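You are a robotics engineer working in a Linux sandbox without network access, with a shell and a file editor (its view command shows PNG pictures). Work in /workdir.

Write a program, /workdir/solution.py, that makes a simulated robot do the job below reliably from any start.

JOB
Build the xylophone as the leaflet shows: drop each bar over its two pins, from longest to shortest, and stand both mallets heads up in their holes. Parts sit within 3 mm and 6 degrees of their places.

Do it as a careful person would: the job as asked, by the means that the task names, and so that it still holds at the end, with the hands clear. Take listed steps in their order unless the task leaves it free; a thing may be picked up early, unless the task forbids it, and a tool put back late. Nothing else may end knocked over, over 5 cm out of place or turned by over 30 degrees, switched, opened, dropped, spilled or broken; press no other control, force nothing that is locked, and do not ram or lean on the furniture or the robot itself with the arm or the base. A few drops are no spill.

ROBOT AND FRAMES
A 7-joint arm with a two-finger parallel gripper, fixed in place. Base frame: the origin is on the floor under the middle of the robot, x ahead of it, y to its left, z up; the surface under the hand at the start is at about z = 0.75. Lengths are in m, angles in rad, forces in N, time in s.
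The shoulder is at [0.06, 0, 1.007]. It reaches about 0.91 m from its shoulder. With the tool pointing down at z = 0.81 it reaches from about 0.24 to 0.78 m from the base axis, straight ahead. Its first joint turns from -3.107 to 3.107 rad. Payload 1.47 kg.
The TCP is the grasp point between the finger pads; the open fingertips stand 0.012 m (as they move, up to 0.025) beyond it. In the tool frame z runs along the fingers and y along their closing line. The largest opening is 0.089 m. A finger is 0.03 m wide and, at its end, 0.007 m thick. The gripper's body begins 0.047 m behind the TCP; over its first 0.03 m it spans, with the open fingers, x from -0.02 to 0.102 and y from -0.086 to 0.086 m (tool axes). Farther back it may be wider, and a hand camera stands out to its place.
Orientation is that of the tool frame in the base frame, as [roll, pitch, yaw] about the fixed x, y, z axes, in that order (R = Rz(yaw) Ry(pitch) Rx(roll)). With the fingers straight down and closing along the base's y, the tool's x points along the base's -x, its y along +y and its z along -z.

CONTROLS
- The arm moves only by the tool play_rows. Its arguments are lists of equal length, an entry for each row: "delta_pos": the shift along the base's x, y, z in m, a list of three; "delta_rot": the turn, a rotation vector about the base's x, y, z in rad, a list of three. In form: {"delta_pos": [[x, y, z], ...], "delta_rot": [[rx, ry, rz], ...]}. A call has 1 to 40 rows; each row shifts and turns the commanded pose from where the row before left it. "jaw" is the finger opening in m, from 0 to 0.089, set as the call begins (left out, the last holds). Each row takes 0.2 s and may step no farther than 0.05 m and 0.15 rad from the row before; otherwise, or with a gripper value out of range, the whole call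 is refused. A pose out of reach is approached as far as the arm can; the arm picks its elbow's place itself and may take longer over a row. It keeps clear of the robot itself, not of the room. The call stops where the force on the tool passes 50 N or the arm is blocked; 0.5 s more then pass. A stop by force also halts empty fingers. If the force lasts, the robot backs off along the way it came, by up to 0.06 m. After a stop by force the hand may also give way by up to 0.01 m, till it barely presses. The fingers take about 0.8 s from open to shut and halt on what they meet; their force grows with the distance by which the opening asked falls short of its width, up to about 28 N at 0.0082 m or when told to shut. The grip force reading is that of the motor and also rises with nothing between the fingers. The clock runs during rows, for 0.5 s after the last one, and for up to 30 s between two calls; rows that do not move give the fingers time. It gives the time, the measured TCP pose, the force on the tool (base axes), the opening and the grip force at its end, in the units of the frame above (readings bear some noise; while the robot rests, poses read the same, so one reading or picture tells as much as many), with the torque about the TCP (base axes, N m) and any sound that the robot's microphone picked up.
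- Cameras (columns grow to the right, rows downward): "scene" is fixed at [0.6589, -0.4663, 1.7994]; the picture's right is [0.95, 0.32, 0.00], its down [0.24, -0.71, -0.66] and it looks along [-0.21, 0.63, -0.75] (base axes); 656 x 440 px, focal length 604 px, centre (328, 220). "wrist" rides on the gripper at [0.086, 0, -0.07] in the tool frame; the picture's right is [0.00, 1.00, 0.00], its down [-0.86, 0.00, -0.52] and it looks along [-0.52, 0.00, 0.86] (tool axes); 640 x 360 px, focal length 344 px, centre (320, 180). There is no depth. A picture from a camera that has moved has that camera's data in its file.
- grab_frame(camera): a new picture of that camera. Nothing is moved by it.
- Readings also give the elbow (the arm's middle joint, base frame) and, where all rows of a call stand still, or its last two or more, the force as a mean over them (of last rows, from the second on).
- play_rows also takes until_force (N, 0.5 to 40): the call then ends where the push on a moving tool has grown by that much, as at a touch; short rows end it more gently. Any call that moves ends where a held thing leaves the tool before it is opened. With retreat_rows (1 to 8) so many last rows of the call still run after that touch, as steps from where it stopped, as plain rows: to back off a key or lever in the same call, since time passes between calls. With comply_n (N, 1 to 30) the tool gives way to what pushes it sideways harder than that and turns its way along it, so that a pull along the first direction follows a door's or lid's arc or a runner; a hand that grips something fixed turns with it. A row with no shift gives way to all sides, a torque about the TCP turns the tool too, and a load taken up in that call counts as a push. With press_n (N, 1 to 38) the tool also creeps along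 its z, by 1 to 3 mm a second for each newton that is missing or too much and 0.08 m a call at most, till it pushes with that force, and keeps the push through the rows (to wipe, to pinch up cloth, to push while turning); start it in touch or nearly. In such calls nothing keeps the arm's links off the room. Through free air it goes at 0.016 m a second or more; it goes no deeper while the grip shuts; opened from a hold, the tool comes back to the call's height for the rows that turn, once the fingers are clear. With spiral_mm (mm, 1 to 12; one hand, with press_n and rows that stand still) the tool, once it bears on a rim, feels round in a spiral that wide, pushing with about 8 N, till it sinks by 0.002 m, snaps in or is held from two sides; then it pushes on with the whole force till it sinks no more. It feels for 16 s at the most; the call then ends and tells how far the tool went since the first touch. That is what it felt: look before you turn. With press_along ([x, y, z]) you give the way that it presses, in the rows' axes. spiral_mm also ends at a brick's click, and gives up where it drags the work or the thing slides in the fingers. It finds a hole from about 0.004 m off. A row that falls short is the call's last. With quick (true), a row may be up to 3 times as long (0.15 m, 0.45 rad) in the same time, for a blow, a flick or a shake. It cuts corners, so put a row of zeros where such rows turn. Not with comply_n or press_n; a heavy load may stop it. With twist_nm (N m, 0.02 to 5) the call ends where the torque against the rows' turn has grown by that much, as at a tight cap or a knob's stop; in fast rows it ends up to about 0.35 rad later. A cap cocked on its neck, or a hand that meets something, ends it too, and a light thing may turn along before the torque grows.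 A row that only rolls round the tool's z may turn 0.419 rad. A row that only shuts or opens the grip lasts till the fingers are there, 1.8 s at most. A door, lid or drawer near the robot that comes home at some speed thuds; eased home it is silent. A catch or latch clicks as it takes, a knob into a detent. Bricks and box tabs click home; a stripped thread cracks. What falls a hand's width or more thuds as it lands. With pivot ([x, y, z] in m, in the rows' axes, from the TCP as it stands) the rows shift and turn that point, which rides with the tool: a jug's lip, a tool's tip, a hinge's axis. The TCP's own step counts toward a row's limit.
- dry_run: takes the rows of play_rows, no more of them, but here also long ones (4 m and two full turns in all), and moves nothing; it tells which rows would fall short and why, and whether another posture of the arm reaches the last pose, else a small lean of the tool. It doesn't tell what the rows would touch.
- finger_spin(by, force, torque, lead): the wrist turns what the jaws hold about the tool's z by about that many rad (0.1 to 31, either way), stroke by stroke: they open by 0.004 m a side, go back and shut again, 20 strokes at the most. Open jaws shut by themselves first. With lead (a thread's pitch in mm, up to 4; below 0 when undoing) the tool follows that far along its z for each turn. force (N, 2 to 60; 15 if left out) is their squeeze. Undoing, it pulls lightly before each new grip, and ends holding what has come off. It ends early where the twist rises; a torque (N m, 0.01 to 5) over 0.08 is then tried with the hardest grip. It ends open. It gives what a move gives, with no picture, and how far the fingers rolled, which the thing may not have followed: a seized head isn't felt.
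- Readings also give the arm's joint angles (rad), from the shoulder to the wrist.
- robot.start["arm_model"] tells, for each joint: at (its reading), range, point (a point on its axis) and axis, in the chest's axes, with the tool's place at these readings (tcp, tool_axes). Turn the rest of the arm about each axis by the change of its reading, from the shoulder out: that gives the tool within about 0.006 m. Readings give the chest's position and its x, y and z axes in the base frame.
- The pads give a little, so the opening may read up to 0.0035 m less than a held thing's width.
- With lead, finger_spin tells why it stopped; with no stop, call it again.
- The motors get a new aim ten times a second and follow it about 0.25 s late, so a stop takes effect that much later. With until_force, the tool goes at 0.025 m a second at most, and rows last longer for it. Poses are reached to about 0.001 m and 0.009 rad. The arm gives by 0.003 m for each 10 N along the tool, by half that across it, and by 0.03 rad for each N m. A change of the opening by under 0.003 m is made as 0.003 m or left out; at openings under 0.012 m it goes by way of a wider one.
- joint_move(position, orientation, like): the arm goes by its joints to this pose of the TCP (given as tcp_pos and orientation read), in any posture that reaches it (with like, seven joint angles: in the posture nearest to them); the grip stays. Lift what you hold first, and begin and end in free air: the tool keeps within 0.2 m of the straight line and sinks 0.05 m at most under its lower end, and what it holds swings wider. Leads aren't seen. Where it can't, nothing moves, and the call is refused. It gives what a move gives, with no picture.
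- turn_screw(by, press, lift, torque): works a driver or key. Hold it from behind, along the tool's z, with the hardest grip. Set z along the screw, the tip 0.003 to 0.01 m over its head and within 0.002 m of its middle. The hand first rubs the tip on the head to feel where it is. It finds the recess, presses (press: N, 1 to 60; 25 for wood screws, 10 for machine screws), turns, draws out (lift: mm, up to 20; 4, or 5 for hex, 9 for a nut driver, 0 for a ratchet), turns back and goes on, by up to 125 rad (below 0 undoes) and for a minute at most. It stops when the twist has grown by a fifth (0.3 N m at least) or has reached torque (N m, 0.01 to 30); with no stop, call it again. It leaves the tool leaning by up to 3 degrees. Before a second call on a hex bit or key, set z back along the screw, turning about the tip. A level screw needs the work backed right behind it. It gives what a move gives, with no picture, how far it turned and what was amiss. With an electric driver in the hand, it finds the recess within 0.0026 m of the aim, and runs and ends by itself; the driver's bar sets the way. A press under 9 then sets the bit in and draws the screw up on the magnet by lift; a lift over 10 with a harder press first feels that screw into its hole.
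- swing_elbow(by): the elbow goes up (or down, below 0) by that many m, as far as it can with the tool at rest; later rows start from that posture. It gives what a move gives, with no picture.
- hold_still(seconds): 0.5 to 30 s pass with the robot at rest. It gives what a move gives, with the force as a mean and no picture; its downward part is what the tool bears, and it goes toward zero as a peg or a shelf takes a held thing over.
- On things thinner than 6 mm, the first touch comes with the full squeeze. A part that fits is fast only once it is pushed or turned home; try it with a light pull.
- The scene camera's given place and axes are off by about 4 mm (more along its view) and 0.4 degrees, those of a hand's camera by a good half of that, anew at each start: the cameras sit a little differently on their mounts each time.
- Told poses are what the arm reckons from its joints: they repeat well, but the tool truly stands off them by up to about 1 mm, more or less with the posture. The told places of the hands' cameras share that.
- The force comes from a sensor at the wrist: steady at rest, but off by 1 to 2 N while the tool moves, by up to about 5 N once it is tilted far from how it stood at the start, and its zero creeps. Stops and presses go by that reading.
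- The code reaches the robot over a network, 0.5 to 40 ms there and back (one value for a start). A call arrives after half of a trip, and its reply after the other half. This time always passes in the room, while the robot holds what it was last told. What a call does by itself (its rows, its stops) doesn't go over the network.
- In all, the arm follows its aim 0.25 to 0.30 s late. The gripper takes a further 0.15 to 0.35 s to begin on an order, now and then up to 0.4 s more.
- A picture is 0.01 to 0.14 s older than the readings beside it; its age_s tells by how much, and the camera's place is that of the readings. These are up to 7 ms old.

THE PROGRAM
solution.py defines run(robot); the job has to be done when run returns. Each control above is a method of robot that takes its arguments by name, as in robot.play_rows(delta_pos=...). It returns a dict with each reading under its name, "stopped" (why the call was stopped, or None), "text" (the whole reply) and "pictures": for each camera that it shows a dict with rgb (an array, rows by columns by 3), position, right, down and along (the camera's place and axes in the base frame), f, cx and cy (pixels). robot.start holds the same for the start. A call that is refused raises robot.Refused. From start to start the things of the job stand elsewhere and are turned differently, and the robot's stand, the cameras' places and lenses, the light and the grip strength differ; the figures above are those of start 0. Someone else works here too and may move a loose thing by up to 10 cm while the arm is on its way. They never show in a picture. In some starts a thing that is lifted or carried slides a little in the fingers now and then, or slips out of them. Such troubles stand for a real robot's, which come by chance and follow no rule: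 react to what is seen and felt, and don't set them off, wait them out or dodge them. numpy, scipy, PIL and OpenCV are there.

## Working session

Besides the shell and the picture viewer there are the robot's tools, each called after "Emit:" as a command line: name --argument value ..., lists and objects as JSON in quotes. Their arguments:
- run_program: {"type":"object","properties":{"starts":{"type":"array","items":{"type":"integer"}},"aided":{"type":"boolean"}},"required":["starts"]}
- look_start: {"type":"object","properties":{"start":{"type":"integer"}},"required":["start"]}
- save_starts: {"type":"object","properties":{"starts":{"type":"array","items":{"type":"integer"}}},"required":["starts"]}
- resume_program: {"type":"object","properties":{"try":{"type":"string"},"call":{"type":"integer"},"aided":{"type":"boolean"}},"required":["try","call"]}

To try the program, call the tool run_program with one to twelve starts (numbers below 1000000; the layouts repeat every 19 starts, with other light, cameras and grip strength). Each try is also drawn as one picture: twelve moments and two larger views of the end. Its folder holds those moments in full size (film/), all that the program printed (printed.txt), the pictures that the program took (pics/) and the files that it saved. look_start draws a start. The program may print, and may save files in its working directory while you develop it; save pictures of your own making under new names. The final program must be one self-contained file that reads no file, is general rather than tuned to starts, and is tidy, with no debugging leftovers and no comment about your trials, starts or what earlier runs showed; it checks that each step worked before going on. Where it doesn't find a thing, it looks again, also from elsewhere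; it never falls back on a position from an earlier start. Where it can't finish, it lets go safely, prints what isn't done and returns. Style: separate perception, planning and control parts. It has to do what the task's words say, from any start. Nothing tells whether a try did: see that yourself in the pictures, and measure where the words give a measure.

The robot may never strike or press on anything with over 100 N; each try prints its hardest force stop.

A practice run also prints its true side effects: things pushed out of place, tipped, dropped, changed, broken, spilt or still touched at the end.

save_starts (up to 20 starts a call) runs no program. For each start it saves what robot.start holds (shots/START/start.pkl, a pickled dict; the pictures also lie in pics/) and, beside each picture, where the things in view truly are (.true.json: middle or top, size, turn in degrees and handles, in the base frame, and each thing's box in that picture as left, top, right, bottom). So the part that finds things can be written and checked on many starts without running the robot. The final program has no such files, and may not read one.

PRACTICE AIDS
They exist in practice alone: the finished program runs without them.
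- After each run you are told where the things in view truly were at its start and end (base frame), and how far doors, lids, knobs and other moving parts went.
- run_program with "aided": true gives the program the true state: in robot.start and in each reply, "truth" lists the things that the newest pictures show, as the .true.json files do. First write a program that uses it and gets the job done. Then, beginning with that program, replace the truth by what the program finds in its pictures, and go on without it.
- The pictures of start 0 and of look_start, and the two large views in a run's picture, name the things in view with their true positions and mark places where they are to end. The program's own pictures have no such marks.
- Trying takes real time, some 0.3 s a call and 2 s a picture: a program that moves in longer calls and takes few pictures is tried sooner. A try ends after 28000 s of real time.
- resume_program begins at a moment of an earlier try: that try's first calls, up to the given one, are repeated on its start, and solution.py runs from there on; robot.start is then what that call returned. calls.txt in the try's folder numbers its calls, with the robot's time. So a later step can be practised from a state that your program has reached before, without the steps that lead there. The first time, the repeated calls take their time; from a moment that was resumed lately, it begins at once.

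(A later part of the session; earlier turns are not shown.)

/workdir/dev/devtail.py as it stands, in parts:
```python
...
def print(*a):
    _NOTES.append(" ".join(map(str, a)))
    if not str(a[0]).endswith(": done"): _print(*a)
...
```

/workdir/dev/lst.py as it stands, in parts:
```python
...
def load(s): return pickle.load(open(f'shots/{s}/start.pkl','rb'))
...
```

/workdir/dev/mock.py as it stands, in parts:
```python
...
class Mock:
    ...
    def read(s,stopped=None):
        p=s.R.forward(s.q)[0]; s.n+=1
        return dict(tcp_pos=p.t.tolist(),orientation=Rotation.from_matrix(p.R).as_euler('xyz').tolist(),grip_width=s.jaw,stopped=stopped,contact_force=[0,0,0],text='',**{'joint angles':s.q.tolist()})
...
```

```bash
cd /workdir; cat > dev/jm.py <<'EOF'
exec(open('/workdir/dev/lib.py').read())
for d in sorted(glob.glob('/workdir/runs/01[1-9]*')):
    try: st,log=pickle.load(open(d+'/log.pkl','rb'))
    except Exception as e: continue
    last=st
    for i,(n,kw,r) in enumerate(log):
        if n=='joint_move':
            ok=isinstance(r,dict)
            j0=np.array(last['joint angles']); like=np.array(kw['like'])
            print(os.path.basename(d),i+1,'OK ' if ok else 'REF',np.round(last['tcp_pos'],2),np.round(kw['position'],2),np.round(j0,2),np.round(like,2), (round(float(np.abs(np.array(r['joint angles'])-like).max()),2), round(r['time_s']-last['time_s'],1)) if ok else r[-50:])
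        if isinstance(r,dict) and 'tcp_pos' in r: last=r
EOF
python3 dev/jm.py | cut -c1-230
```

```text
011_start1 386 OK  [0.36 0.3  1.05] [0.36 0.3  1.05] [ 0.66 -0.21  0.11  2.02  0.03  1.32 -0.02] [ 0.78 -0.2   0.    2.02 -0.    1.33  0.  ] (0.02, 0.8)
011_start1 456 OK  [0.41 0.24 1.05] [0.41 0.24 1.05] [ 1.39 -0.27 -0.7   2.01 -0.18  1.35  0.15] [ 0.6  -0.2   0.    2.02 -0.    1.33  0.  ] (0.02, 1.7)
011_start1 474 OK  [0.2  0.39 1.05] [0.2  0.39 1.05] [ 0.52 -0.26  0.61  2.02  0.16  1.33 -0.13] [ 1.22 -0.2   0.    2.02 -0.    1.33  0.  ] (0.05, 1.5)
011_start1 600 OK  [0.41 0.23 1.05] [0.41 0.23 1.05] [ 1.1  -0.23 -0.47  2.02 -0.1   1.33  0.09] [ 0.58 -0.2   0.    2.02 -0.    1.33  0.  ] (0.01, 1.4)
011_start1 626 OK  [0.24 0.38 1.05] [0.24 0.38 1.05] [ 1.28 -0.2  -0.13  2.01 -0.02  1.33  0.02] [ 1.14 -0.2   0.    2.02 -0.    1.33  0.  ] (0.05, 0.9)
011_start1 702 OK  [0.48 0.06 1.05] [0.48 0.06 1.05] [ 0.97 -0.27 -0.72  2.   -0.18  1.35  0.16] [ 0.15 -0.2   0.    2.02 -0.    1.33  0.  ] (0.01, 1.8)
011_start2 302 OK  [0.13 0.41 1.05] [0.13 0.41 1.05] [ 0.49 -0.3   0.79  2.01  0.22  1.35 -0.19] [ 1.4  -0.2   0.    2.02  0.    1.33 -0.  ] (0.05, 1.8)
011_start2 360 OK  [0.48 0.06 1.05] [0.48 0.06 1.05] [ 0.99 -0.28 -0.74  2.01 -0.19  1.35  0.17] [ 0.15 -0.2   0.    2.02  0.    1.33 -0.  ] (0.01, 1.8)
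011_start2 388 OK  [0.45 0.14 1.05] [0.45 0.14 1.05] [ 0.15 -0.22  0.18  2.03  0.04  1.32 -0.04] [-1.37  0.61  2.05  1.98 -0.53  1.48  0.46] (0.02, 3.4)
011_start2 403 OK  [ 0.37 -0.29  1.05] [ 0.37 -0.29  1.05] [-2.26  0.88  2.03  1.95 -0.76  1.66  0.65] [-0.75 -0.2   0.    2.02  0.    1.33 -0.  ] (0.02, 3.1)
011_start2 424 OK  [0.27 0.36 1.05] [0.27 0.36 1.05] [ 0.18 -0.3   0.76  2.01  0.21  1.35 -0.17] [ 1.05 -0.2   0.    2.02  0.    1.33 -0.  ] (0.03, 1.8)
011_start2 457 OK  [ 0.46 -0.13  1.05] [ 0.46 -0.13  1.05] [ 0.38 -0.25 -0.61  2.02 -0.14  1.33  0.12] [-2.02  0.61  2.05  1.98 -0.53  1.48  0.46] (0.02, 4.5)
011_start2 479 OK  [0.36 0.3  1.05] [0.36 0.3  1.05] [-0.17 -0.32  0.82  2.01  0.25  1.35 -0.22] [ 0.79 -0.2   0.    2.02  0.    1.33 -0.  ] (0.02, 1.9)
011_start2 524 OK  [ 0.46 -0.12  1.05] [ 0.46 -0.12  1.05] [ 0.21 -0.22 -0.46  2.01 -0.1   1.34  0.08] [-2.02  0.61  2.05  1.98 -0.53  1.48  0.46] (0.02, 3.7)
011_start2 546 OK  [0.36 0.3  1.05] [0.36 0.3  1.05] [-0.18 -0.32  0.83  2.01  0.25  1.36 -0.21] [ 0.79 -0.2   0.    2.02  0.    1.33 -0.  ] (0.02, 2.1)
011_start2 591 OK  [ 0.46 -0.12  1.05] [ 0.46 -0.12  1.05] [ 0.22 -0.23 -0.46  2.02 -0.11  1.33  0.09] [-2.02  0.61  2.05  1.98 -0.53  1.48  0.46] (0.03, 3.9)
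011_start2 613 OK  [0.36 0.3  1.05] [0.36 0.3  1.05] [-0.19 -0.32  0.84  2.01  0.25  1.36 -0.22] [ 0.79 -0.2   0.    2.02  0.    1.33 -0.  ] (0.01, 1.9)
011_start2 658 OK  [ 0.46 -0.12  1.05] [ 0.46 -0.12  1.05] [ 0.22 -0.23 -0.46  2.02 -0.1   1.33  0.09] [-2.02  0.61  2.05  1.98 -0.53  1.48  0.46] (0.02, 4.6)
011_start2 680 OK  [0.36 0.3  1.05] [0.36 0.3  1.05] [-0.21 -0.33  0.86  2.01  0.26  1.36 -0.22] [ 0.79 -0.2   0.    2.02  0.    1.33 -0.  ] (0.02, 1.8)
011_start2 728 OK  [0.45 0.14 1.05] [0.45 0.14 1.05] [ 0.58 -0.2  -0.2   2.02 -0.04  1.33  0.03] [-1.37  0.61  2.05  1.98 -0.53  1.48  0.46] (0.01, 4.2)
011_start2 743 OK  [ 0.37 -0.29  1.05] [ 0.37 -0.29  1.05] [-2.26  0.87  2.03  1.95 -0.75  1.65  0.65] [-0.75 -0.2   0.    2.02  0.    1.33 -0.  ] (0.02, 3.2)
011_start3 19 OK  [0.13 0.41 1.05] [0.13 0.41 1.05] [ 0.17 -0.45  1.01  2.    0.38  1.4  -0.33] [-0.33  0.61  2.05  1.98 -0.53  1.48  0.46] (0.01, 2.6)
011_start3 55 OK  [0.13 0.41 1.05] [0.13 0.41 1.05] [-0.51  0.45  2.12  2.   -0.38  1.4   0.34] [ 1.4  -0.2   0.    2.02 -0.    1.33  0.  ] (0.05, 3.1)
011_start3 90 OK  [0.13 0.41 1.05] [0.13 0.41 1.05] [ 1.17 -0.2   0.21  2.01  0.04  1.33 -0.04] [-0.2   0.76  2.03  1.97 -0.66  1.57  0.57] (0.03, 2.9)
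011_start3 116 OK  [0.13 0.41 1.05] [0.13 0.41 1.05] [-0.43  0.5   2.08  1.99 -0.44  1.43  0.38] [ 1.4  -0.2   0.    2.02 -0.    1.33  0.  ] (0.05, 3.1)
011_start3 142 OK  [0.13 0.41 1.05] [0.13 0.41 1.05] [ 0.99 -0.22  0.36  2.02  0.09  1.33 -0.08] [-0.2   0.76  2.03  1.97 -0.66  1.57  0.57] (0.03, 2.7)
011_start3 157 REF [0.13 0.41 1.05] [0.13 0.41 1.05] [-0.24  0.7   2.03  1.98 -0.62  1.53  0.53] [ 1.4  -0.2   0.    2.02 -0.    1.33  0.  ] it found no way there; nothing moved
011_start3 170 OK  [0.13 0.41 1.05] [0.13 0.41 1.05] [-0.28  0.66  2.04  1.98 -0.58  1.51  0.5 ] [ 1.4  -0.2   0.    2.02 -0.    1.33  0.  ] (0.06, 3.0)
011_start3 196 OK  [0.13 0.41 1.05] [0.13 0.41 1.05] [ 1.37 -0.21  0.02  2.02  0.    1.32 -0.  ] [-0.2   0.76  2.03  1.97 -0.66  1.57  0.57] (0.03, 3.2)
011_start3 211 REF [0.13 0.41 1.05] [0.13 0.41 1.05] [-0.34  0.59  2.05  1.99 -0.52  1.47  0.45] [ 1.4  -0.2   0.    2.02 -0.    1.33  0.  ] it found no way there; nothing moved
011_start3 224 OK  [0.13 0.41 1.05] [0.13 0.41 1.05] [-0.36  0.57  2.06  1.99 -0.49  1.46  0.43] [ 1.4  -0.2   0.    2.02 -0.    1.33  0.  ] (0.04, 3.0)
011_start3 291 OK  [0.13 0.41 1.05] [0.13 0.41 1.05] [ 1.81 -0.22 -0.37  2.02 -0.08  1.32  0.06] [ 1.4  -0.2   0.    2.02 -0.    1.33  0.  ] (0.04, 1.3)
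011_start3 311 OK  [0.22 0.39 1.05] [0.22 0.39 1.05] [ 1.51 -0.21 -0.3   2.02 -0.06  1.33  0.06] [ 1.18 -0.2   0.    2.02 -0.    1.33  0.  ] (0.02, 1.2)
011_start3 320 OK  [0.13 0.41 1.05] [0.13 0.41 1.05] [ 1.23 -0.2   0.15  2.01  0.03  1.33 -0.03] [ 1.4  -0.2   0.    2.02 -0.    1.33  0.  ] (0.06, 0.9)
011_start3 364 OK  [0.22 0.39 1.05] [0.22 0.39 1.05] [ 1.15 -0.2   0.04  2.02  0.01  1.32 -0.  ] [ 1.19 -0.2   0.    2.02 -0.    1.33  0.  ] (0.04, 0.8)
011_start3 379 OK  [0.13 0.41 1.05] [0.13 0.41 1.05] [ 1.15 -0.21  0.22  2.02  0.05  1.33 -0.05] [-0.2   0.76  2.03  1.97 -0.66  1.57  0.57] (0.02, 3.4)
011_start3 387 OK  [0.13 0.41 1.05] [0.13 0.41 1.05] [-0.19  0.77  2.02  1.97 -0.67  1.57  0.58] [-0.33  0.61  2.05  1.98 -0.53  1.48  0.46] (0.01, 1.0)
011_start3 395 OK  [0.13 0.41 1.05] [0.13 0.41 1.05] [-0.37  0.58  2.07  2.   -0.5   1.46  0.43] [-0.2   0.76  2.03  1.97 -0.66  1.57  0.57] (0.03, 0.9)
011_start3 407 OK  [0.13 0.41 1.05] [0.13 0.41 1.05] [-0.23  0.72  2.03  1.97 -0.63  1.55  0.55] [-0.33  0.61  2.05  1.98 -0.53  1.48  0.46] (0.0, 0.9)
011_start3 412 REF [0.13 0.41 1.05] [0.13 0.41 1.05] [-0.37  0.56  2.07  1.99 -0.49  1.45  0.42] [ 1.4  -0.2   0.    2.02 -0.    1.33  0.  ] it found no way there; nothing moved
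011_start3 418 REF [0.13 0.41 1.05] [0.13 0.41 1.05] [-0.38  0.56  2.06  1.99 -0.49  1.45  0.42] [ 1.4  -0.2   0.    2.02 -0.    1.33  0.  ] it found no way there; nothing moved
011_start3 424 REF [0.41 0.24 1.05] [0.41 0.24 1.05] [-0.97  0.8   2.03  1.97 -0.7   1.59  0.6 ] [ 0.6  -0.2   0.    2.02 -0.    1.33  0.  ] it found no way there; nothing moved
011_start3 430 REF [0.41 0.24 1.05] [0.41 0.24 1.05] [-0.98  0.78  2.03  1.96 -0.68  1.58  0.59] [ 0.6  -0.2   0.    2.02 -0.    1.33  0.  ] it found no way there; nothing moved
011_start3 436 REF [0.27 0.37 1.05] [0.27 0.37 1.05] [-0.63  0.64  2.03  1.98 -0.57  1.5   0.49] [ 1.05 -0.2   0.    2.02 -0.    1.33  0.  ] it found no way there; nothing moved
011_start3 441 REF [0.13 0.42 1.05] [0.13 0.42 1.05] [-0.46  0.49  2.1   2.   -0.42  1.41  0.36] [ 1.4  -0.2   0.    2.02 -0.    1.33  0.  ] it found no way there; nothing moved
011_start3 451 REF [0.48 0.06 1.05] [0.48 0.06 1.05] [-1.59  0.59  2.05  1.99 -0.52  1.47  0.45] [ 0.15 -0.2   0.    2.02 -0.    1.33  0.  ] it found no way there; nothing moved
011_start3 461 REF [0.13 0.41 1.05] [0.13 0.41 1.05] [-0.64  0.38  2.2   2.01 -0.31  1.37  0.26] [ 1.4  -0.2   0.    2.02 -0.    1.33  0.  ] it found no way there; nothing moved
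011_start3 471 REF [ 0.46 -0.12  1.05] [ 0.46 -0.12  1.05] [-1.96  0.69  2.04  1.98 -0.6   1.52  0.52] [-0.3  -0.2   0.    2.02 -0.    1.33  0.  ] it found no way there; nothing moved
011_start3 494 REF [ 0.37 -0.29  1.05] [ 0.37 -0.29  1.05] [-0.92 -0.21  0.14  2.02  0.04  1.32 -0.03] [-2.35  0.76  2.03  1.97 -0.66  1.57  0.57] it found no way there; nothing moved
011_start3 500 OK  [0.13 0.41 1.05] [0.13 0.41 1.05] [-0.23  0.71  2.03  1.97 -0.62  1.54  0.53] [-0.2   0.76  2.03  1.97 -0.66  1.57  0.57] (0.03, 0.8)
011_start3 506 OK  [0.13 0.41 1.05] [0.13 0.41 1.05] [-0.16  0.83  2.04  1.96 -0.72  1.61  0.61] [ 1.4  -0.2   0.    2.02 -0.    1.33  0.  ] (0.05, 3.2)
011_start3 523 OK  [0.13 0.41 1.05] [0.13 0.41 1.05] [ 1.33 -0.2   0.06  2.01  0.01  1.33 -0.01] [ 1.4  -0.2   0.    2.02 -0.    1.33  0.  ] (0.07, 0.8)
011_start3 557 OK  [0.13 0.41 1.05] [0.13 0.41 1.05] [ 0.71 -0.25  0.61  2.01  0.15  1.34 -0.13] [-0.33  0.61  2.05  1.98 -0.53  1.48  0.46] (0.01, 2.4)
011_start3 565 OK  [0.13 0.41 1.05] [0.13 0.41 1.05] [-0.33  0.61  2.05  1.99 -0.53  1.48  0.46] [-0.33  0.61  2.05  1.98 -0.53  1.48  0.46] (0.01, 0.8)
011_start3 573 OK  [0.13 0.41 1.05] [0.13 0.41 1.05] [-0.35  0.59  2.06  1.99 -0.52  1.47  0.45] [-0.33  0.61  2.05  1.98 -0.53  1.48  0.46] (0.01, 0.8)
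011_start3 585 OK  [0.13 0.41 1.05] [0.13 0.41 1.05] [-0.55  0.42  2.14  2.   -0.35  1.4   0.3 ] [-0.33  0.61  2.05  1.98 -0.53  1.48  0.46] (0.01, 1.0)
011_start3 632 OK  [0.13 0.41 1.05] [0.13 0.41 1.05] [-0.47  0.49  2.11  2.   -0.42  1.41  0.37] [ 1.4  -0.2   0.    2.02 -0.    1.33  0.  ] (0.05, 3.4)
011_start3 637 OK  [0.13 0.41 1.05] [0.13 0.41 1.05] [ 1.31 -0.2   0.08  2.01  0.02  1.33 -0.01] [ 1.4  -0.2   0.    2.02 -0.    1.33  0.  ] (0.09, 0.8)
011_start3 675 OK  [ 0.46 -0.12  1.05] [ 0.46 -0.12  1.05] [ 0.58 -0.3  -0.77  2.02 -0.2   1.35  0.17] [-0.3  -0.2   0.    2.02 -0.    1.33  0.  ] (0.02, 1.8)
011_start3 681 OK  [ 0.46 -0.12  1.05] [ 0.46 -0.12  1.05] [-0.26 -0.2  -0.03  2.02 -0.01  1.32  0.01] [-2.02  0.61  2.05  1.98 -0.53  1.48  0.46] (0.02, 3.3)
011_start3 704 OK  [0.13 0.41 1.05] [0.13 0.41 1.05] [ 0.35 -0.35  0.9   2.01  0.28  1.36 -0.24] [ 1.4  -0.2   0.    2.02 -0.    1.33  0.  ] (0.05, 2.0)
011_start3 709 OK  [0.13 0.41 1.05] [0.13 0.41 1.05] [ 1.33 -0.2   0.06  2.01  0.01  1.33 -0.02] [ 1.4  -0.2   0.    2.02 -0.    1.33  0.  ] (0.07, 0.8)
011_start3 747 OK  [ 0.46 -0.12  1.05] [ 0.46 -0.12  1.05] [ 0.59 -0.29 -0.78  2.   -0.2   1.36  0.17] [-0.3  -0.2   0.    2.02 -0.    1.33  0.  ] (0.01, 2.0)
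011_start3 753 OK  [ 0.46 -0.12  1.05] [ 0.46 -0.12  1.05] [-0.27 -0.21 -0.03  2.02 -0.01  1.33  0.01] [-2.02  0.61  2.05  1.98 -0.53  1.48  0.46] (0.02, 3.9)
011_start3 771 OK  [0.13 0.41 1.05] [0.13 0.41 1.05] [ 0.36 -0.35  0.89  2.02  0.28  1.36 -0.25] [ 1.4  -0.2   0.    2.02 -0.    1.33  0.  ] (0.04, 1.9)
011_start3 776 OK  [0.13 0.41 1.05] [0.13 0.41 1.05] [ 1.33 -0.2   0.06  2.01  0.01  1.33 -0.01] [ 1.4  -0.2   0.    2.02 -0.    1.33  0.  ] (0.07, 0.8)
011_start3 814 OK  [ 0.46 -0.12  1.05] [ 0.46 -0.12  1.05] [ 0.59 -0.29 -0.78  2.01 -0.21  1.35  0.18] [-0.3  -0.2   0.    2.02 -0.    1.33  0.  ] (0.02, 1.8)
011_start3 820 OK  [ 0.46 -0.12  1.05] [ 0.46 -0.12  1.05] [-0.26 -0.2  -0.04  2.02 -0.01  1.33  0.  ] [-2.02  0.61  2.05  1.98 -0.53  1.48  0.46] (0.02, 3.2)
011_start3 832 OK  [0.13 0.41 1.05] [0.13 0.41 1.05] [-0.46  0.5   2.1   2.   -0.43  1.41  0.37] [ 1.4  -0.2   0.    2.02 -0.    1.33  0.  ] (0.05, 3.2)
011_start3 845 OK  [0.13 0.41 1.05] [0.13 0.41 1.05] [ 1.28 -0.2   0.12  2.01  0.02  1.33 -0.02] [ 1.4  -0.2   0.    2.02 -0.    1.33  0.  ] (0.04, 0.8)
011_start3 879 OK  [ 0.46 -0.12  1.05] [ 0.46 -0.12  1.05] [ 0.53 -0.27 -0.73  2.01 -0.19  1.35  0.16] [-0.3  -0.2   0.    2.02 -0.    1.33  0.  ] (0.0, 1.7)
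011_start3 885 OK  [ 0.46 -0.12  1.05] [ 0.46 -0.12  1.05] [-0.28 -0.2  -0.02  2.02 -0.    1.32  0.  ] [-2.02  0.61  2.05  1.98 -0.53  1.48  0.46] (0.02, 3.8)
011_start6 300 OK  [0.41 0.24 1.05] [0.41 0.24 1.05] [-0.31 -0.3   0.8   2.    0.21  1.35 -0.18] [ 0.6  -0.2  -0.    2.02 -0.    1.33  0.  ] (0.02, 1.7)
011_start6 419 OK  [0.13 0.42 1.05] [0.13 0.42 1.05] [ 0.56 -0.28  0.74  2.01  0.19  1.35 -0.16] [ 1.4  -0.2  -0.    2.02 -0.    1.33  0.  ] (0.04, 1.6)
011_start6 429 OK  [ 0.46 -0.12  1.05] [ 0.46 -0.12  1.05] [ 0.5  -0.28 -0.7   2.01 -0.18  1.35  0.15] [-0.3  -0.2  -0.    2.02 -0.    1.33  0.  ] (0.01, 1.6)
011_start6 435 OK  [ 0.46 -0.12  1.05] [ 0.46 -0.12  1.05] [-0.27 -0.2  -0.02  2.02 -0.01  1.32  0.01] [-2.02  0.61  2.05  1.98 -0.54  1.48  0.46] (0.01, 3.4)
011_start6 461 OK  [0.41 0.24 1.05] [0.41 0.24 1.05] [-0.26 -0.29  0.75  2.01  0.2   1.35 -0.17] [ 0.6  -0.2  -0.    2.02 -0.    1.33  0.  ] (0.01, 1.7)
011_start6 499 OK  [ 0.46 -0.12  1.05] [ 0.46 -0.12  1.05] [ 0.08 -0.21 -0.34  2.02 -0.08  1.33  0.07] [-2.02  0.61  2.05  1.98 -0.54  1.48  0.46] (0.03, 3.4)
011_start6 525 OK  [0.41 0.24 1.05] [0.41 0.24 1.05] [-0.25 -0.28  0.74  2.01  0.19  1.35 -0.17] [ 0.6  -0.2  -0.    2.02 -0.    1.33  0.  ] (0.02, 1.7)
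011_start6 563 OK  [ 0.46 -0.12  1.05] [ 0.46 -0.12  1.05] [ 0.08 -0.22 -0.34  2.02 -0.08  1.32  0.07] [-2.02  0.61  2.05  1.98 -0.54  1.48  0.46] (0.02, 3.7)
011_start6 589 OK  [0.41 0.24 1.05] [0.41 0.24 1.05] [-0.26 -0.28  0.76  2.    0.2   1.35 -0.17] [ 0.6  -0.2  -0.    2.02 -0.    1.33  0.  ] (0.02, 1.7)
011_start6 627 OK  [ 0.46 -0.12  1.05] [ 0.46 -0.12  1.05] [ 0.1  -0.22 -0.36  2.02 -0.08  1.32  0.07] [-2.02  0.61  2.05  1.98 -0.54  1.48  0.46] (0.02, 3.6)
011_start6 653 OK  [0.41 0.24 1.05] [0.41 0.24 1.05] [-0.27 -0.29  0.76  2.01  0.2   1.35 -0.18] [ 0.6  -0.2  -0.    2.02 -0.    1.33  0.  ] (0.02, 1.7)
011_start6 691 OK  [ 0.46 -0.12  1.05] [ 0.46 -0.12  1.05] [ 0.1  -0.22 -0.36  2.02 -0.08  1.33  0.07] [-2.02  0.61  2.05  1.98 -0.54  1.48  0.46] (0.02, 3.8)
011_start6 717 OK  [0.41 0.24 1.05] [0.41 0.24 1.05] [-0.26 -0.29  0.75  2.01  0.2   1.35 -0.17] [ 0.6  -0.2  -0.    2.02 -0.    1.33  0.  ] (0.01, 1.7)
011_start6 755 OK  [ 0.46 -0.13  1.05] [ 0.46 -0.13  1.05] [ 0.09 -0.21 -0.35  2.02 -0.08  1.33  0.06] [-2.02  0.61  2.05  1.98 -0.54  1.48  0.46] (0.02, 3.6)
013_start10 19 OK  [0.32 0.33 1.05] [0.32 0.33 1.05] [-1.11  0.39  2.2   2.01 -0.32  1.37  0.28] [ 0.91 -0.2  -0.    2.02 -0.    1.33 -0.  ] (0.04, 3.3)
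013_start2 242 OK  [0.13 0.41 1.05] [0.13 0.41 1.05] [ 0.54 -0.29  0.75  2.01  0.2   1.35 -0.18] [ 1.4  -0.2   0.    2.02  0.    1.33 -0.  ] (0.05, 1.7)
013_start2 303 OK  [0.48 0.01 1.05] [0.48 0.01 1.05] [ 0.86 -0.28 -0.73  2.01 -0.19  1.35  0.16] [ 0.03 -0.2   0.    2.02  0.    1.33 -0.  ] (0.01, 1.7)
013_start3 19 OK  [0.13 0.41 1.05] [0.13 0.41 1.05] [ 0.18 -0.45  1.01  2.    0.38  1.4  -0.33] [-0.33  0.61  2.05  1.98 -0.53  1.48  0.46] (0.01, 2.6)
013_start3 56 OK  [0.13 0.41 1.05] [0.13 0.41 1.05] [-0.51  0.44  2.13  2.   -0.38  1.4   0.33] [ 1.4  -0.2   0.    2.02 -0.    1.33  0.  ] (0.04, 3.1)
013_start3 92 OK  [0.13 0.41 1.05] [0.13 0.41 1.05] [ 1.17 -0.2   0.21  2.01  0.05  1.33 -0.04] [-0.2   0.76  2.03  1.97 -0.66  1.57  0.57] (0.03, 3.1)
013_start3 111 OK  [0.13 0.41 1.05] [0.13 0.41 1.05] [-0.27  0.68  2.04  1.98 -0.6   1.52  0.52] [ 1.4  -0.2   0.    2.02 -0.    1.33  0.  ] (0.04, 3.0)
013_start3 122 OK  [0.13 0.41 1.05] [0.13 0.41 1.05] [ 0.8  -0.25  0.53  2.02  0.13  1.32 -0.11] [-0.33  0.61  2.05  1.98 -0.53  1.48  0.46] (0.02, 2.5)
013_start3 127 OK  [0.13 0.41 1.05] [0.13 0.41 1.05] [-0.33  0.6   2.05  1.98 -0.53  1.48  0.45] [-0.2   0.76  2.03  1.97 -0.67  1.57  0.57] (0.03, 0.9)
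013_start3 161 OK  [0.13 0.41 1.05] [0.13 0.41 1.05] [-0.46  0.48  2.1   2.   -0.42  1.42  0.37] [ 1.4  -0.2   0.    2.02 -0.    1.33  0.  ] (0.04, 3.5)
013_start3 188 OK  [0.13 0.41 1.05] [0.13 0.41 1.05] [ 0.99 -0.22  0.37  2.02  0.08  1.33 -0.07] [-0.2   0.76  2.03  1.97 -0.66  1.57  0.57] (0.03, 2.9)
013_start3 203 REF [0.13 0.41 1.05] [0.13 0.41 1.05] [-0.24  0.7   2.03  1.97 -0.62  1.54  0.53] [ 1.4  -0.2   0.    2.02 -0.    1.33  0.  ] it found no way there; nothing moved
013_start3 217 OK  [0.13 0.41 1.05] [0.13 0.41 1.05] [-0.27  0.67  2.04  1.98 -0.59  1.51  0.5 ] [ 1.4  -0.2   0.    2.02 -0.    1.33  0.  ] (0.06, 3.4)
013_start3 244 REF [0.13 0.41 1.05] [0.13 0.41 1.05] [ 1.38 -0.21  0.02  2.02  0.    1.32 -0.  ] [-0.2   0.76  2.03  1.97 -0.66  1.57  0.57] it found no way there; nothing moved
013_start3 247 OK  [0.13 0.41 1.05] [0.13 0.41 1.05] [ 2.34 -0.31 -0.82  2.01 -0.22  1.35  0.19] [-0.33  0.61  2.05  1.98 -0.53  1.48  0.46] (0.01, 4.3)
013_start3 255 OK  [0.13 0.41 1.05] [0.13 0.41 1.05] [-0.29  0.65  2.04  1.98 -0.56  1.5   0.48] [-0.2   0.76  2.03  1.97 -0.66  1.57  0.57] (0.03, 0.9)
013_start3 288 OK  [0.13 0.41 1.05] [0.13 0.41 1.05] [-0.49  0.47  2.12  2.   -0.4   1.41  0.35] [ 1.4  -0.2   0.    2.02 -0.    1.33  0.  ] (0.04, 3.1)
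013_start3 356 OK  [0.13 0.41 1.05] [0.13 0.41 1.05] [ 1.85 -0.22 -0.4   2.02 -0.09  1.33  0.08] [-0.2   0.76  2.03  1.97 -0.66  1.57  0.57] (0.03, 3.6)
013_start3 364 OK  [0.13 0.41 1.05] [0.13 0.41 1.05] [-0.18  0.78  2.03  1.96 -0.68  1.58  0.58] [-0.33  0.61  2.05  1.98 -0.53  1.48  0.46] (0.01, 1.0)
013_start3 372 OK  [0.13 0.41 1.05] [0.13 0.41 1.05] [-0.4   0.54  2.07  2.   -0.46  1.44  0.4 ] [-0.2   0.76  2.03  1.97 -0.66  1.57  0.57] (0.03, 1.0)
013_start3 384 OK  [0.13 0.41 1.05] [0.13 0.41 1.05] [-0.22  0.73  2.03  1.97 -0.64  1.56  0.55] [-0.33  0.61  2.05  1.98 -0.53  1.48  0.46] (0.0, 1.0)
013_start3 405 OK  [0.13 0.41 1.05] [0.13 0.41 1.05] [-0.34  0.6   2.05  2.   -0.53  1.47  0.45] [ 1.4  -0.2   0.    2.02 -0.    1.33  0.  ] (0.04, 3.0)
013_start4 60 OK  [ 0.42 -0.22  1.05] [ 0.42 -0.22  1.05] [-1.68 -0.38  0.95  2.    0.31  1.38 -0.27] [-0.56 -0.2   0.    2.02 -0.    1.33  0.  ] (0.0, 2.0)
013_start4 153 OK  [0.38 0.27 1.05] [0.38 0.27 1.05] [-0.36 -0.35  0.9   2.    0.28  1.37 -0.24] [ 0.7  -0.2   0.    2.02 -0.    1.33  0.  ] (0.02, 2.0)
013_start4 327 OK  [0.32 0.33 1.05] [0.32 0.33 1.05] [-0.22 -0.4   0.96  2.    0.33  1.38 -0.28] [ 0.92 -0.2   0.    2.02 -0.    1.33  0.  ] (0.04, 2.0)
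013_start4 348 OK  [0.31 0.33 1.05] [0.31 0.33 1.05] [ 1.07 -0.2  -0.13  2.02 -0.03  1.33  0.03] [ 0.92 -0.2   0.    2.02 -0.    1.33  0.  ] (0.0, 1.0)
013_start4 562 OK  [0.39 0.26 1.05] [0.39 0.26 1.05] [ 0.04 -0.23  0.56  2.    0.13  1.34 -0.11] [ 0.67 -0.2   0.    2.02 -0.    1.33  0.  ] (0.02, 1.5)
014_start12 330 OK  [0.21 0.54 1.06] [0.21 0.54 1.06] [ 1.03 -0.01  0.27  1.89  0.    0.91 -0.  ] [-0.15  0.49  1.7   1.86 -0.64  1.05  0.43] (0.03, 4.1)
014_start12 344 OK  [0.04 0.49 1.05] [0.04 0.49 1.05] [-0.21  0.58  2.04  2.11 -0.66  1.02  0.37] [ 1.6  -0.21  0.    2.14  0.05  0.86 -0.15] (0.05, 3.1)
014_start13 167 OK  [0.26 0.5  1.08] [0.26 0.5  1.08] [ 0.35  0.39  1.09  1.45 -0.34  1.51 -1.14] [ 1.2   0.22 -0.    1.46 -0.    1.46 -1.37] (0.03, 2.2)
014_start13 241 OK  [0.28 0.4  1.07] [0.28 0.4  1.07] [ 0.08 -0.67  0.8   2.3   0.72  0.92 -0.53] [ 1.07 -0.44 -0.    2.35 -0.    0.73 -0.  ] (0.03, 2.0)
014_start3 12 OK  [0.06 0.39 1.05] [0.06 0.39 1.05] [ 1.12 -0.73  0.39  2.56  0.42  0.8  -0.32] [ 1.58 -0.67  0.    2.58 -0.    0.74 -0.  ] (0.03, 1.2)
014_start3 21 OK  [0.13 0.41 1.05] [0.13 0.41 1.05] [ 0.97 -0.22  0.38  2.02  0.09  1.33 -0.08] [-0.15  0.82  2.03  1.96 -0.72  1.61  0.61] (0.03, 2.6)
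014_start3 25 OK  [-0.24  0.42  1.06] [-0.24  0.42  1.06] [ 0.55  0.6   1.92  1.99 -0.73  1.1   0.5 ] [ 0.69  0.83  1.95  1.96 -0.97  1.28  0.64] (0.05, 1.5)
014_start3 46 REF [0.13 0.41 1.05] [0.13 0.41 1.05] [-0.09  0.91  2.04  1.95 -0.78  1.67  0.67] [ 1.4  -0.2   0.    2.02 -0.    1.33  0.  ] it found no way there; nothing moved
014_start3 60 OK  [-0.01  0.46  1.08] [-0.01  0.46  1.08] [ 0.45  0.86  1.92  1.7  -0.81  1.75 -0.74] [ 1.73 -0.03 -0.    1.77 -0.    1.41 -1.35] (0.12, 3.1)
014_start3 71 OK  [0.13 0.41 1.05] [0.13 0.41 1.05] [ 0.89 -0.23  0.45  2.01  0.11  1.33 -0.09] [-0.46  0.48  2.1   2.   -0.42  1.42  0.36] (0.01, 2.7)
014_start3 78 OK  [-0.02  0.52  1.06] [-0.02  0.52  1.06] [-0.12  0.33  1.96  1.99 -0.37  0.94  0.16] [ 0.03  0.47  1.89  1.97 -0.56  1.01  0.29] (0.01, 1.8)
014_start3 140 OK  [0.13 0.41 1.05] [0.13 0.41 1.05] [-0.56  0.42  2.16  2.   -0.35  1.39  0.3 ] [-0.15  0.82  2.03  1.96 -0.72  1.61  0.61] (0.03, 1.2)
014_start3 155 REF [0.13 0.41 1.05] [0.13 0.41 1.05] [-0.24  0.7   2.03  1.97 -0.62  1.54  0.53] [ 1.4  -0.2   0.    2.02 -0.    1.33  0.  ] it found no way there; nothing moved
014_start3 156 OK  [0.13 0.41 1.05] [0.13 0.41 1.05] [-0.24  0.7   2.03  1.97 -0.62  1.54  0.53] [-0.15  0.82  2.03  1.96 -0.72  1.61  0.61] (0.04, 1.3)
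014_start3 170 OK  [-0.01  0.46  1.07] [-0.01  0.46  1.08] [ 0.45  0.86  1.92  1.7  -0.81  1.74 -0.74] [ 1.73 -0.03  0.    1.77  0.    1.41 -1.35] (0.17, 3.1)
014_start3 177 OK  [0.12 0.47 1.08] [0.12 0.47 1.08] [ 0.7  -0.05  0.72  1.77  0.03  1.4   1.33] [ 1.44 -0.03 -0.    1.77 -0.    1.41  1.35] (0.43, 1.7)
014_start3 182 OK  [0.13 0.41 1.05] [0.13 0.41 1.05] [ 1.18 -0.2   0.19  2.02  0.04  1.33 -0.03] [-0.46  0.48  2.1   2.   -0.42  1.42  0.36] (0.01, 2.9)
014_start3 240 OK  [0.06 0.42 1.05] [0.06 0.42 1.05] [ 0.45 -0.38  0.94  2.    0.31  1.38 -1.81] [ 0.01  0.82  2.03  1.96 -0.71  1.61 -0.92] (0.01, 2.3)
014_start3 292 OK  [0.13 0.41 1.05] [0.13 0.41 1.05] [-0.48  0.47  2.11  2.   -0.4   1.41  0.35] [-0.15  0.82  2.03  1.96 -0.72  1.61  0.61] (0.04, 1.1)
014_start3 360 OK  [0.39 0.26 1.05] [0.39 0.26 1.05] [-1.04  0.64  2.04  1.98 -0.56  1.5   0.49] [ 0.66 -0.2   0.    2.02 -0.    1.33  0.  ] (0.03, 3.0)
014_start3 387 OK  [0.13 0.41 1.05] [0.13 0.41 1.05] [ 1.34 -0.2   0.06  2.02  0.01  1.32 -0.01] [ 1.4  -0.2   0.    2.02 -0.    1.33  0.  ] (0.06, 0.7)
014_start3 392 OK  [0.13 0.41 1.05] [0.13 0.41 1.05] [ 1.32 -0.2   0.07  2.02  0.01  1.33 -0.01] [-0.46  0.48  2.1   2.   -0.42  1.42  0.36] (0.02, 3.2)
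014_start3 397 OK  [0.13 0.41 1.05] [0.13 0.41 1.05] [-0.44  0.5   2.09  2.   -0.44  1.42  0.38] [-0.15  0.82  2.03  1.96 -0.72  1.61  0.61] (0.03, 1.1)
014_start3 402 OK  [0.13 0.41 1.05] [0.13 0.41 1.05] [-0.19  0.77  2.03  1.96 -0.67  1.58  0.58] [-0.46  0.48  2.1   2.   -0.42  1.42  0.36] (0.01, 1.1)
014_start3 407 OK  [0.13 0.41 1.05] [0.13 0.41 1.05] [-0.44  0.5   2.09  1.99 -0.44  1.43  0.38] [-0.15  0.82  2.03  1.96 -0.72  1.61  0.61] (0.03, 1.1)
014_start3 412 OK  [0.13 0.41 1.05] [0.13 0.41 1.05] [-0.19  0.77  2.04  1.97 -0.68  1.58  0.58] [-0.46  0.48  2.1   2.   -0.42  1.42  0.36] (0.01, 1.0)
014_start3 421 REF [0.13 0.41 1.05] [0.13 0.41 1.05] [-0.41  0.52  2.08  1.99 -0.45  1.44  0.39] [ 1.4  -0.2   0.    2.02 -0.    1.33  0.  ] it found no way there; nothing moved
014_start3 422 REF [0.13 0.41 1.05] [0.13 0.41 1.05] [-0.41  0.52  2.08  1.99 -0.45  1.44  0.39] [ 1.4  -0.2   0.    2.02 -0.    1.33  0.  ] it found no way there; nothing moved
014_start3 430 REF [0.13 0.41 1.05] [0.13 0.41 1.05] [-0.42  0.52  2.08  1.99 -0.45  1.44  0.39] [ 1.4  -0.2   0.    2.02 -0.    1.33  0.  ] it found no way there; nothing moved
014_start3 454 OK  [0.13 0.41 1.05] [0.13 0.41 1.05] [-0.48  0.47  2.11  2.   -0.41  1.41  0.35] [-0.15  0.82  2.03  1.96 -0.72  1.61  0.61] (0.03, 1.1)
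014_start3 459 OK  [0.13 0.41 1.05] [0.13 0.41 1.05] [-0.18  0.77  2.02  1.96 -0.67  1.58  0.57] [-0.46  0.48  2.1   2.   -0.42  1.42  0.36] (0.02, 1.3)
014_start3 464 OK  [0.13 0.41 1.05] [0.13 0.41 1.05] [-0.44  0.51  2.09  2.   -0.44  1.42  0.38] [-0.15  0.82  2.03  1.96 -0.72  1.61  0.61] (0.03, 1.9)
014_start3 469 OK  [0.13 0.41 1.05] [0.13 0.41 1.05] [-0.18  0.78  2.03  1.96 -0.68  1.59  0.59] [-0.46  0.48  2.1   2.   -0.42  1.42  0.36] (0.01, 1.1)
014_start3 478 REF [0.13 0.41 1.05] [0.13 0.41 1.05] [-0.42  0.52  2.08  2.   -0.45  1.43  0.39] [ 1.4  -0.2   0.    2.02 -0.    1.33  0.  ] it found no way there; nothing moved
014_start3 483 REF [0.13 0.41 1.05] [0.13 0.41 1.05] [-0.42  0.51  2.08  1.99 -0.44  1.44  0.38] [ 1.4  -0.2   0.    2.02 -0.    1.33  0.  ] it found no way there; nothing moved
014_start3 501 OK  [0.13 0.41 1.05] [0.13 0.41 1.05] [-0.8   0.32  2.32  2.02 -0.24  1.35  0.21] [-0.46  0.48  2.1   2.   -0.42  1.42  0.36] (0.01, 1.4)
014_start3 509 OK  [0.13 0.41 1.05] [0.13 0.41 1.05] [-0.41  0.53  2.08  2.   -0.46  1.44  0.39] [-0.15  0.82  2.03  1.96 -0.72  1.61  0.61] (0.03, 1.0)
014_start3 514 OK  [0.13 0.41 1.05] [0.13 0.41 1.05] [-0.18  0.78  2.03  1.97 -0.68  1.58  0.58] [-0.46  0.48  2.1   2.   -0.42  1.42  0.36] (0.02, 1.8)
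014_start3 519 OK  [0.13 0.41 1.05] [0.13 0.41 1.05] [-0.44  0.5   2.08  1.99 -0.43  1.43  0.38] [-0.15  0.82  2.03  1.96 -0.72  1.61  0.61] (0.03, 1.1)
014_start3 524 OK  [0.13 0.41 1.05] [0.13 0.41 1.05] [-0.19  0.77  2.03  1.97 -0.67  1.58  0.58] [-0.46  0.48  2.1   2.   -0.42  1.42  0.36] (0.01, 1.2)
014_start3 533 REF [0.13 0.41 1.05] [0.13 0.41 1.05] [-0.42  0.52  2.08  2.   -0.45  1.43  0.39] [ 1.4  -0.2   0.    2.02 -0.    1.33  0.  ] it found no way there; nothing moved
014_start3 538 OK  [0.13 0.41 1.05] [-0.09  0.53  1.05] [-0.43  0.51  2.08  2.   -0.44  1.43  0.38] [ 0.56  0.48  1.73  1.97 -1.23  1.25  1.63] (0.05, 2.3)
014_start3 544 OK  [0.13 0.41 1.05] [0.13 0.41 1.05] [-0.07  0.95  2.06  1.95 -0.81  1.7   0.69] [ 1.4  -0.2   0.    2.02 -0.    1.33  0.  ] (0.05, 3.0)
014_start3 557 OK  [0.12 0.47 1.08] [0.12 0.47 1.08] [ 0.88 -0.04  0.55  1.76  0.01  1.41  1.35] [-0.02  0.51  1.79  1.74 -0.49  1.53  1.74] (0.05, 2.3)
014_start3 574 OK  [-0.03  0.52  1.05] [-0.03  0.52  1.05] [ 0.27  0.79  1.87  1.94 -0.92  1.21  0.5 ] [ 0.29  0.85  1.89  1.94 -0.97  1.25  0.54] (0.06, 0.7)
014_start4 303 OK  [ 0.36 -0.29  1.05] [ 0.36 -0.29  1.05] [-2.44  0.66  2.04  1.98 -0.58  1.51  0.5 ] [-0.76 -0.2   0.    2.02 -0.    1.33  0.  ] (0.03, 3.1)
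014_start4 314 OK  [ 0.28 -0.36  1.05] [ 0.28 -0.36  1.05] [-0.89 -0.2  -0.11  2.02 -0.03  1.32  0.03] [-1.02 -0.2   0.    2.02 -0.    1.33  0.  ] (0.04, 0.9)
014_start4 323 REF [ 0.32 -0.33  1.05] [ 0.32 -0.33  1.05] [-0.93 -0.2   0.03  2.02  0.01  1.33 -0.02] [-2.76  0.48  2.1   2.   -0.42  1.42  0.36] it found no way there; nothing moved
014_start4 330 OK  [ 0.46 -0.19  1.06] [ 0.46 -0.19  1.06] [-0.7  -0.38  0.22  2.26  0.12  0.92 -0.1 ] [-0.45 -0.37  0.    2.26 -0.    0.91  0.  ] (0.0, 1.3)
014_start4 363 OK  [0.55 0.05 1.05] [0.55 0.05 1.05] [-0.28 -0.21  0.34  2.13  0.15  0.87 -0.22] [ 0.08 -0.2   0.    2.13  0.05  0.86 -0.14] (0.0, 1.2)
014_start7 399 OK  [0.09 0.48 1.05] [0.09 0.48 1.05] [ 1.97 -0.27 -0.43  2.17 -0.11  0.87 -0.03] [ 1.5  -0.24  0.    2.17  0.05  0.86 -0.15] (0.04, 1.3)
014_start9 241 OK  [0.47 0.1  1.06] [0.47 0.1  1.06] [-0.51 -0.56  0.6   2.3   0.44  1.   -0.34] [ 0.24 -0.45 -0.    2.32  0.    0.92 -0.  ] (0.01, 3.1)
```

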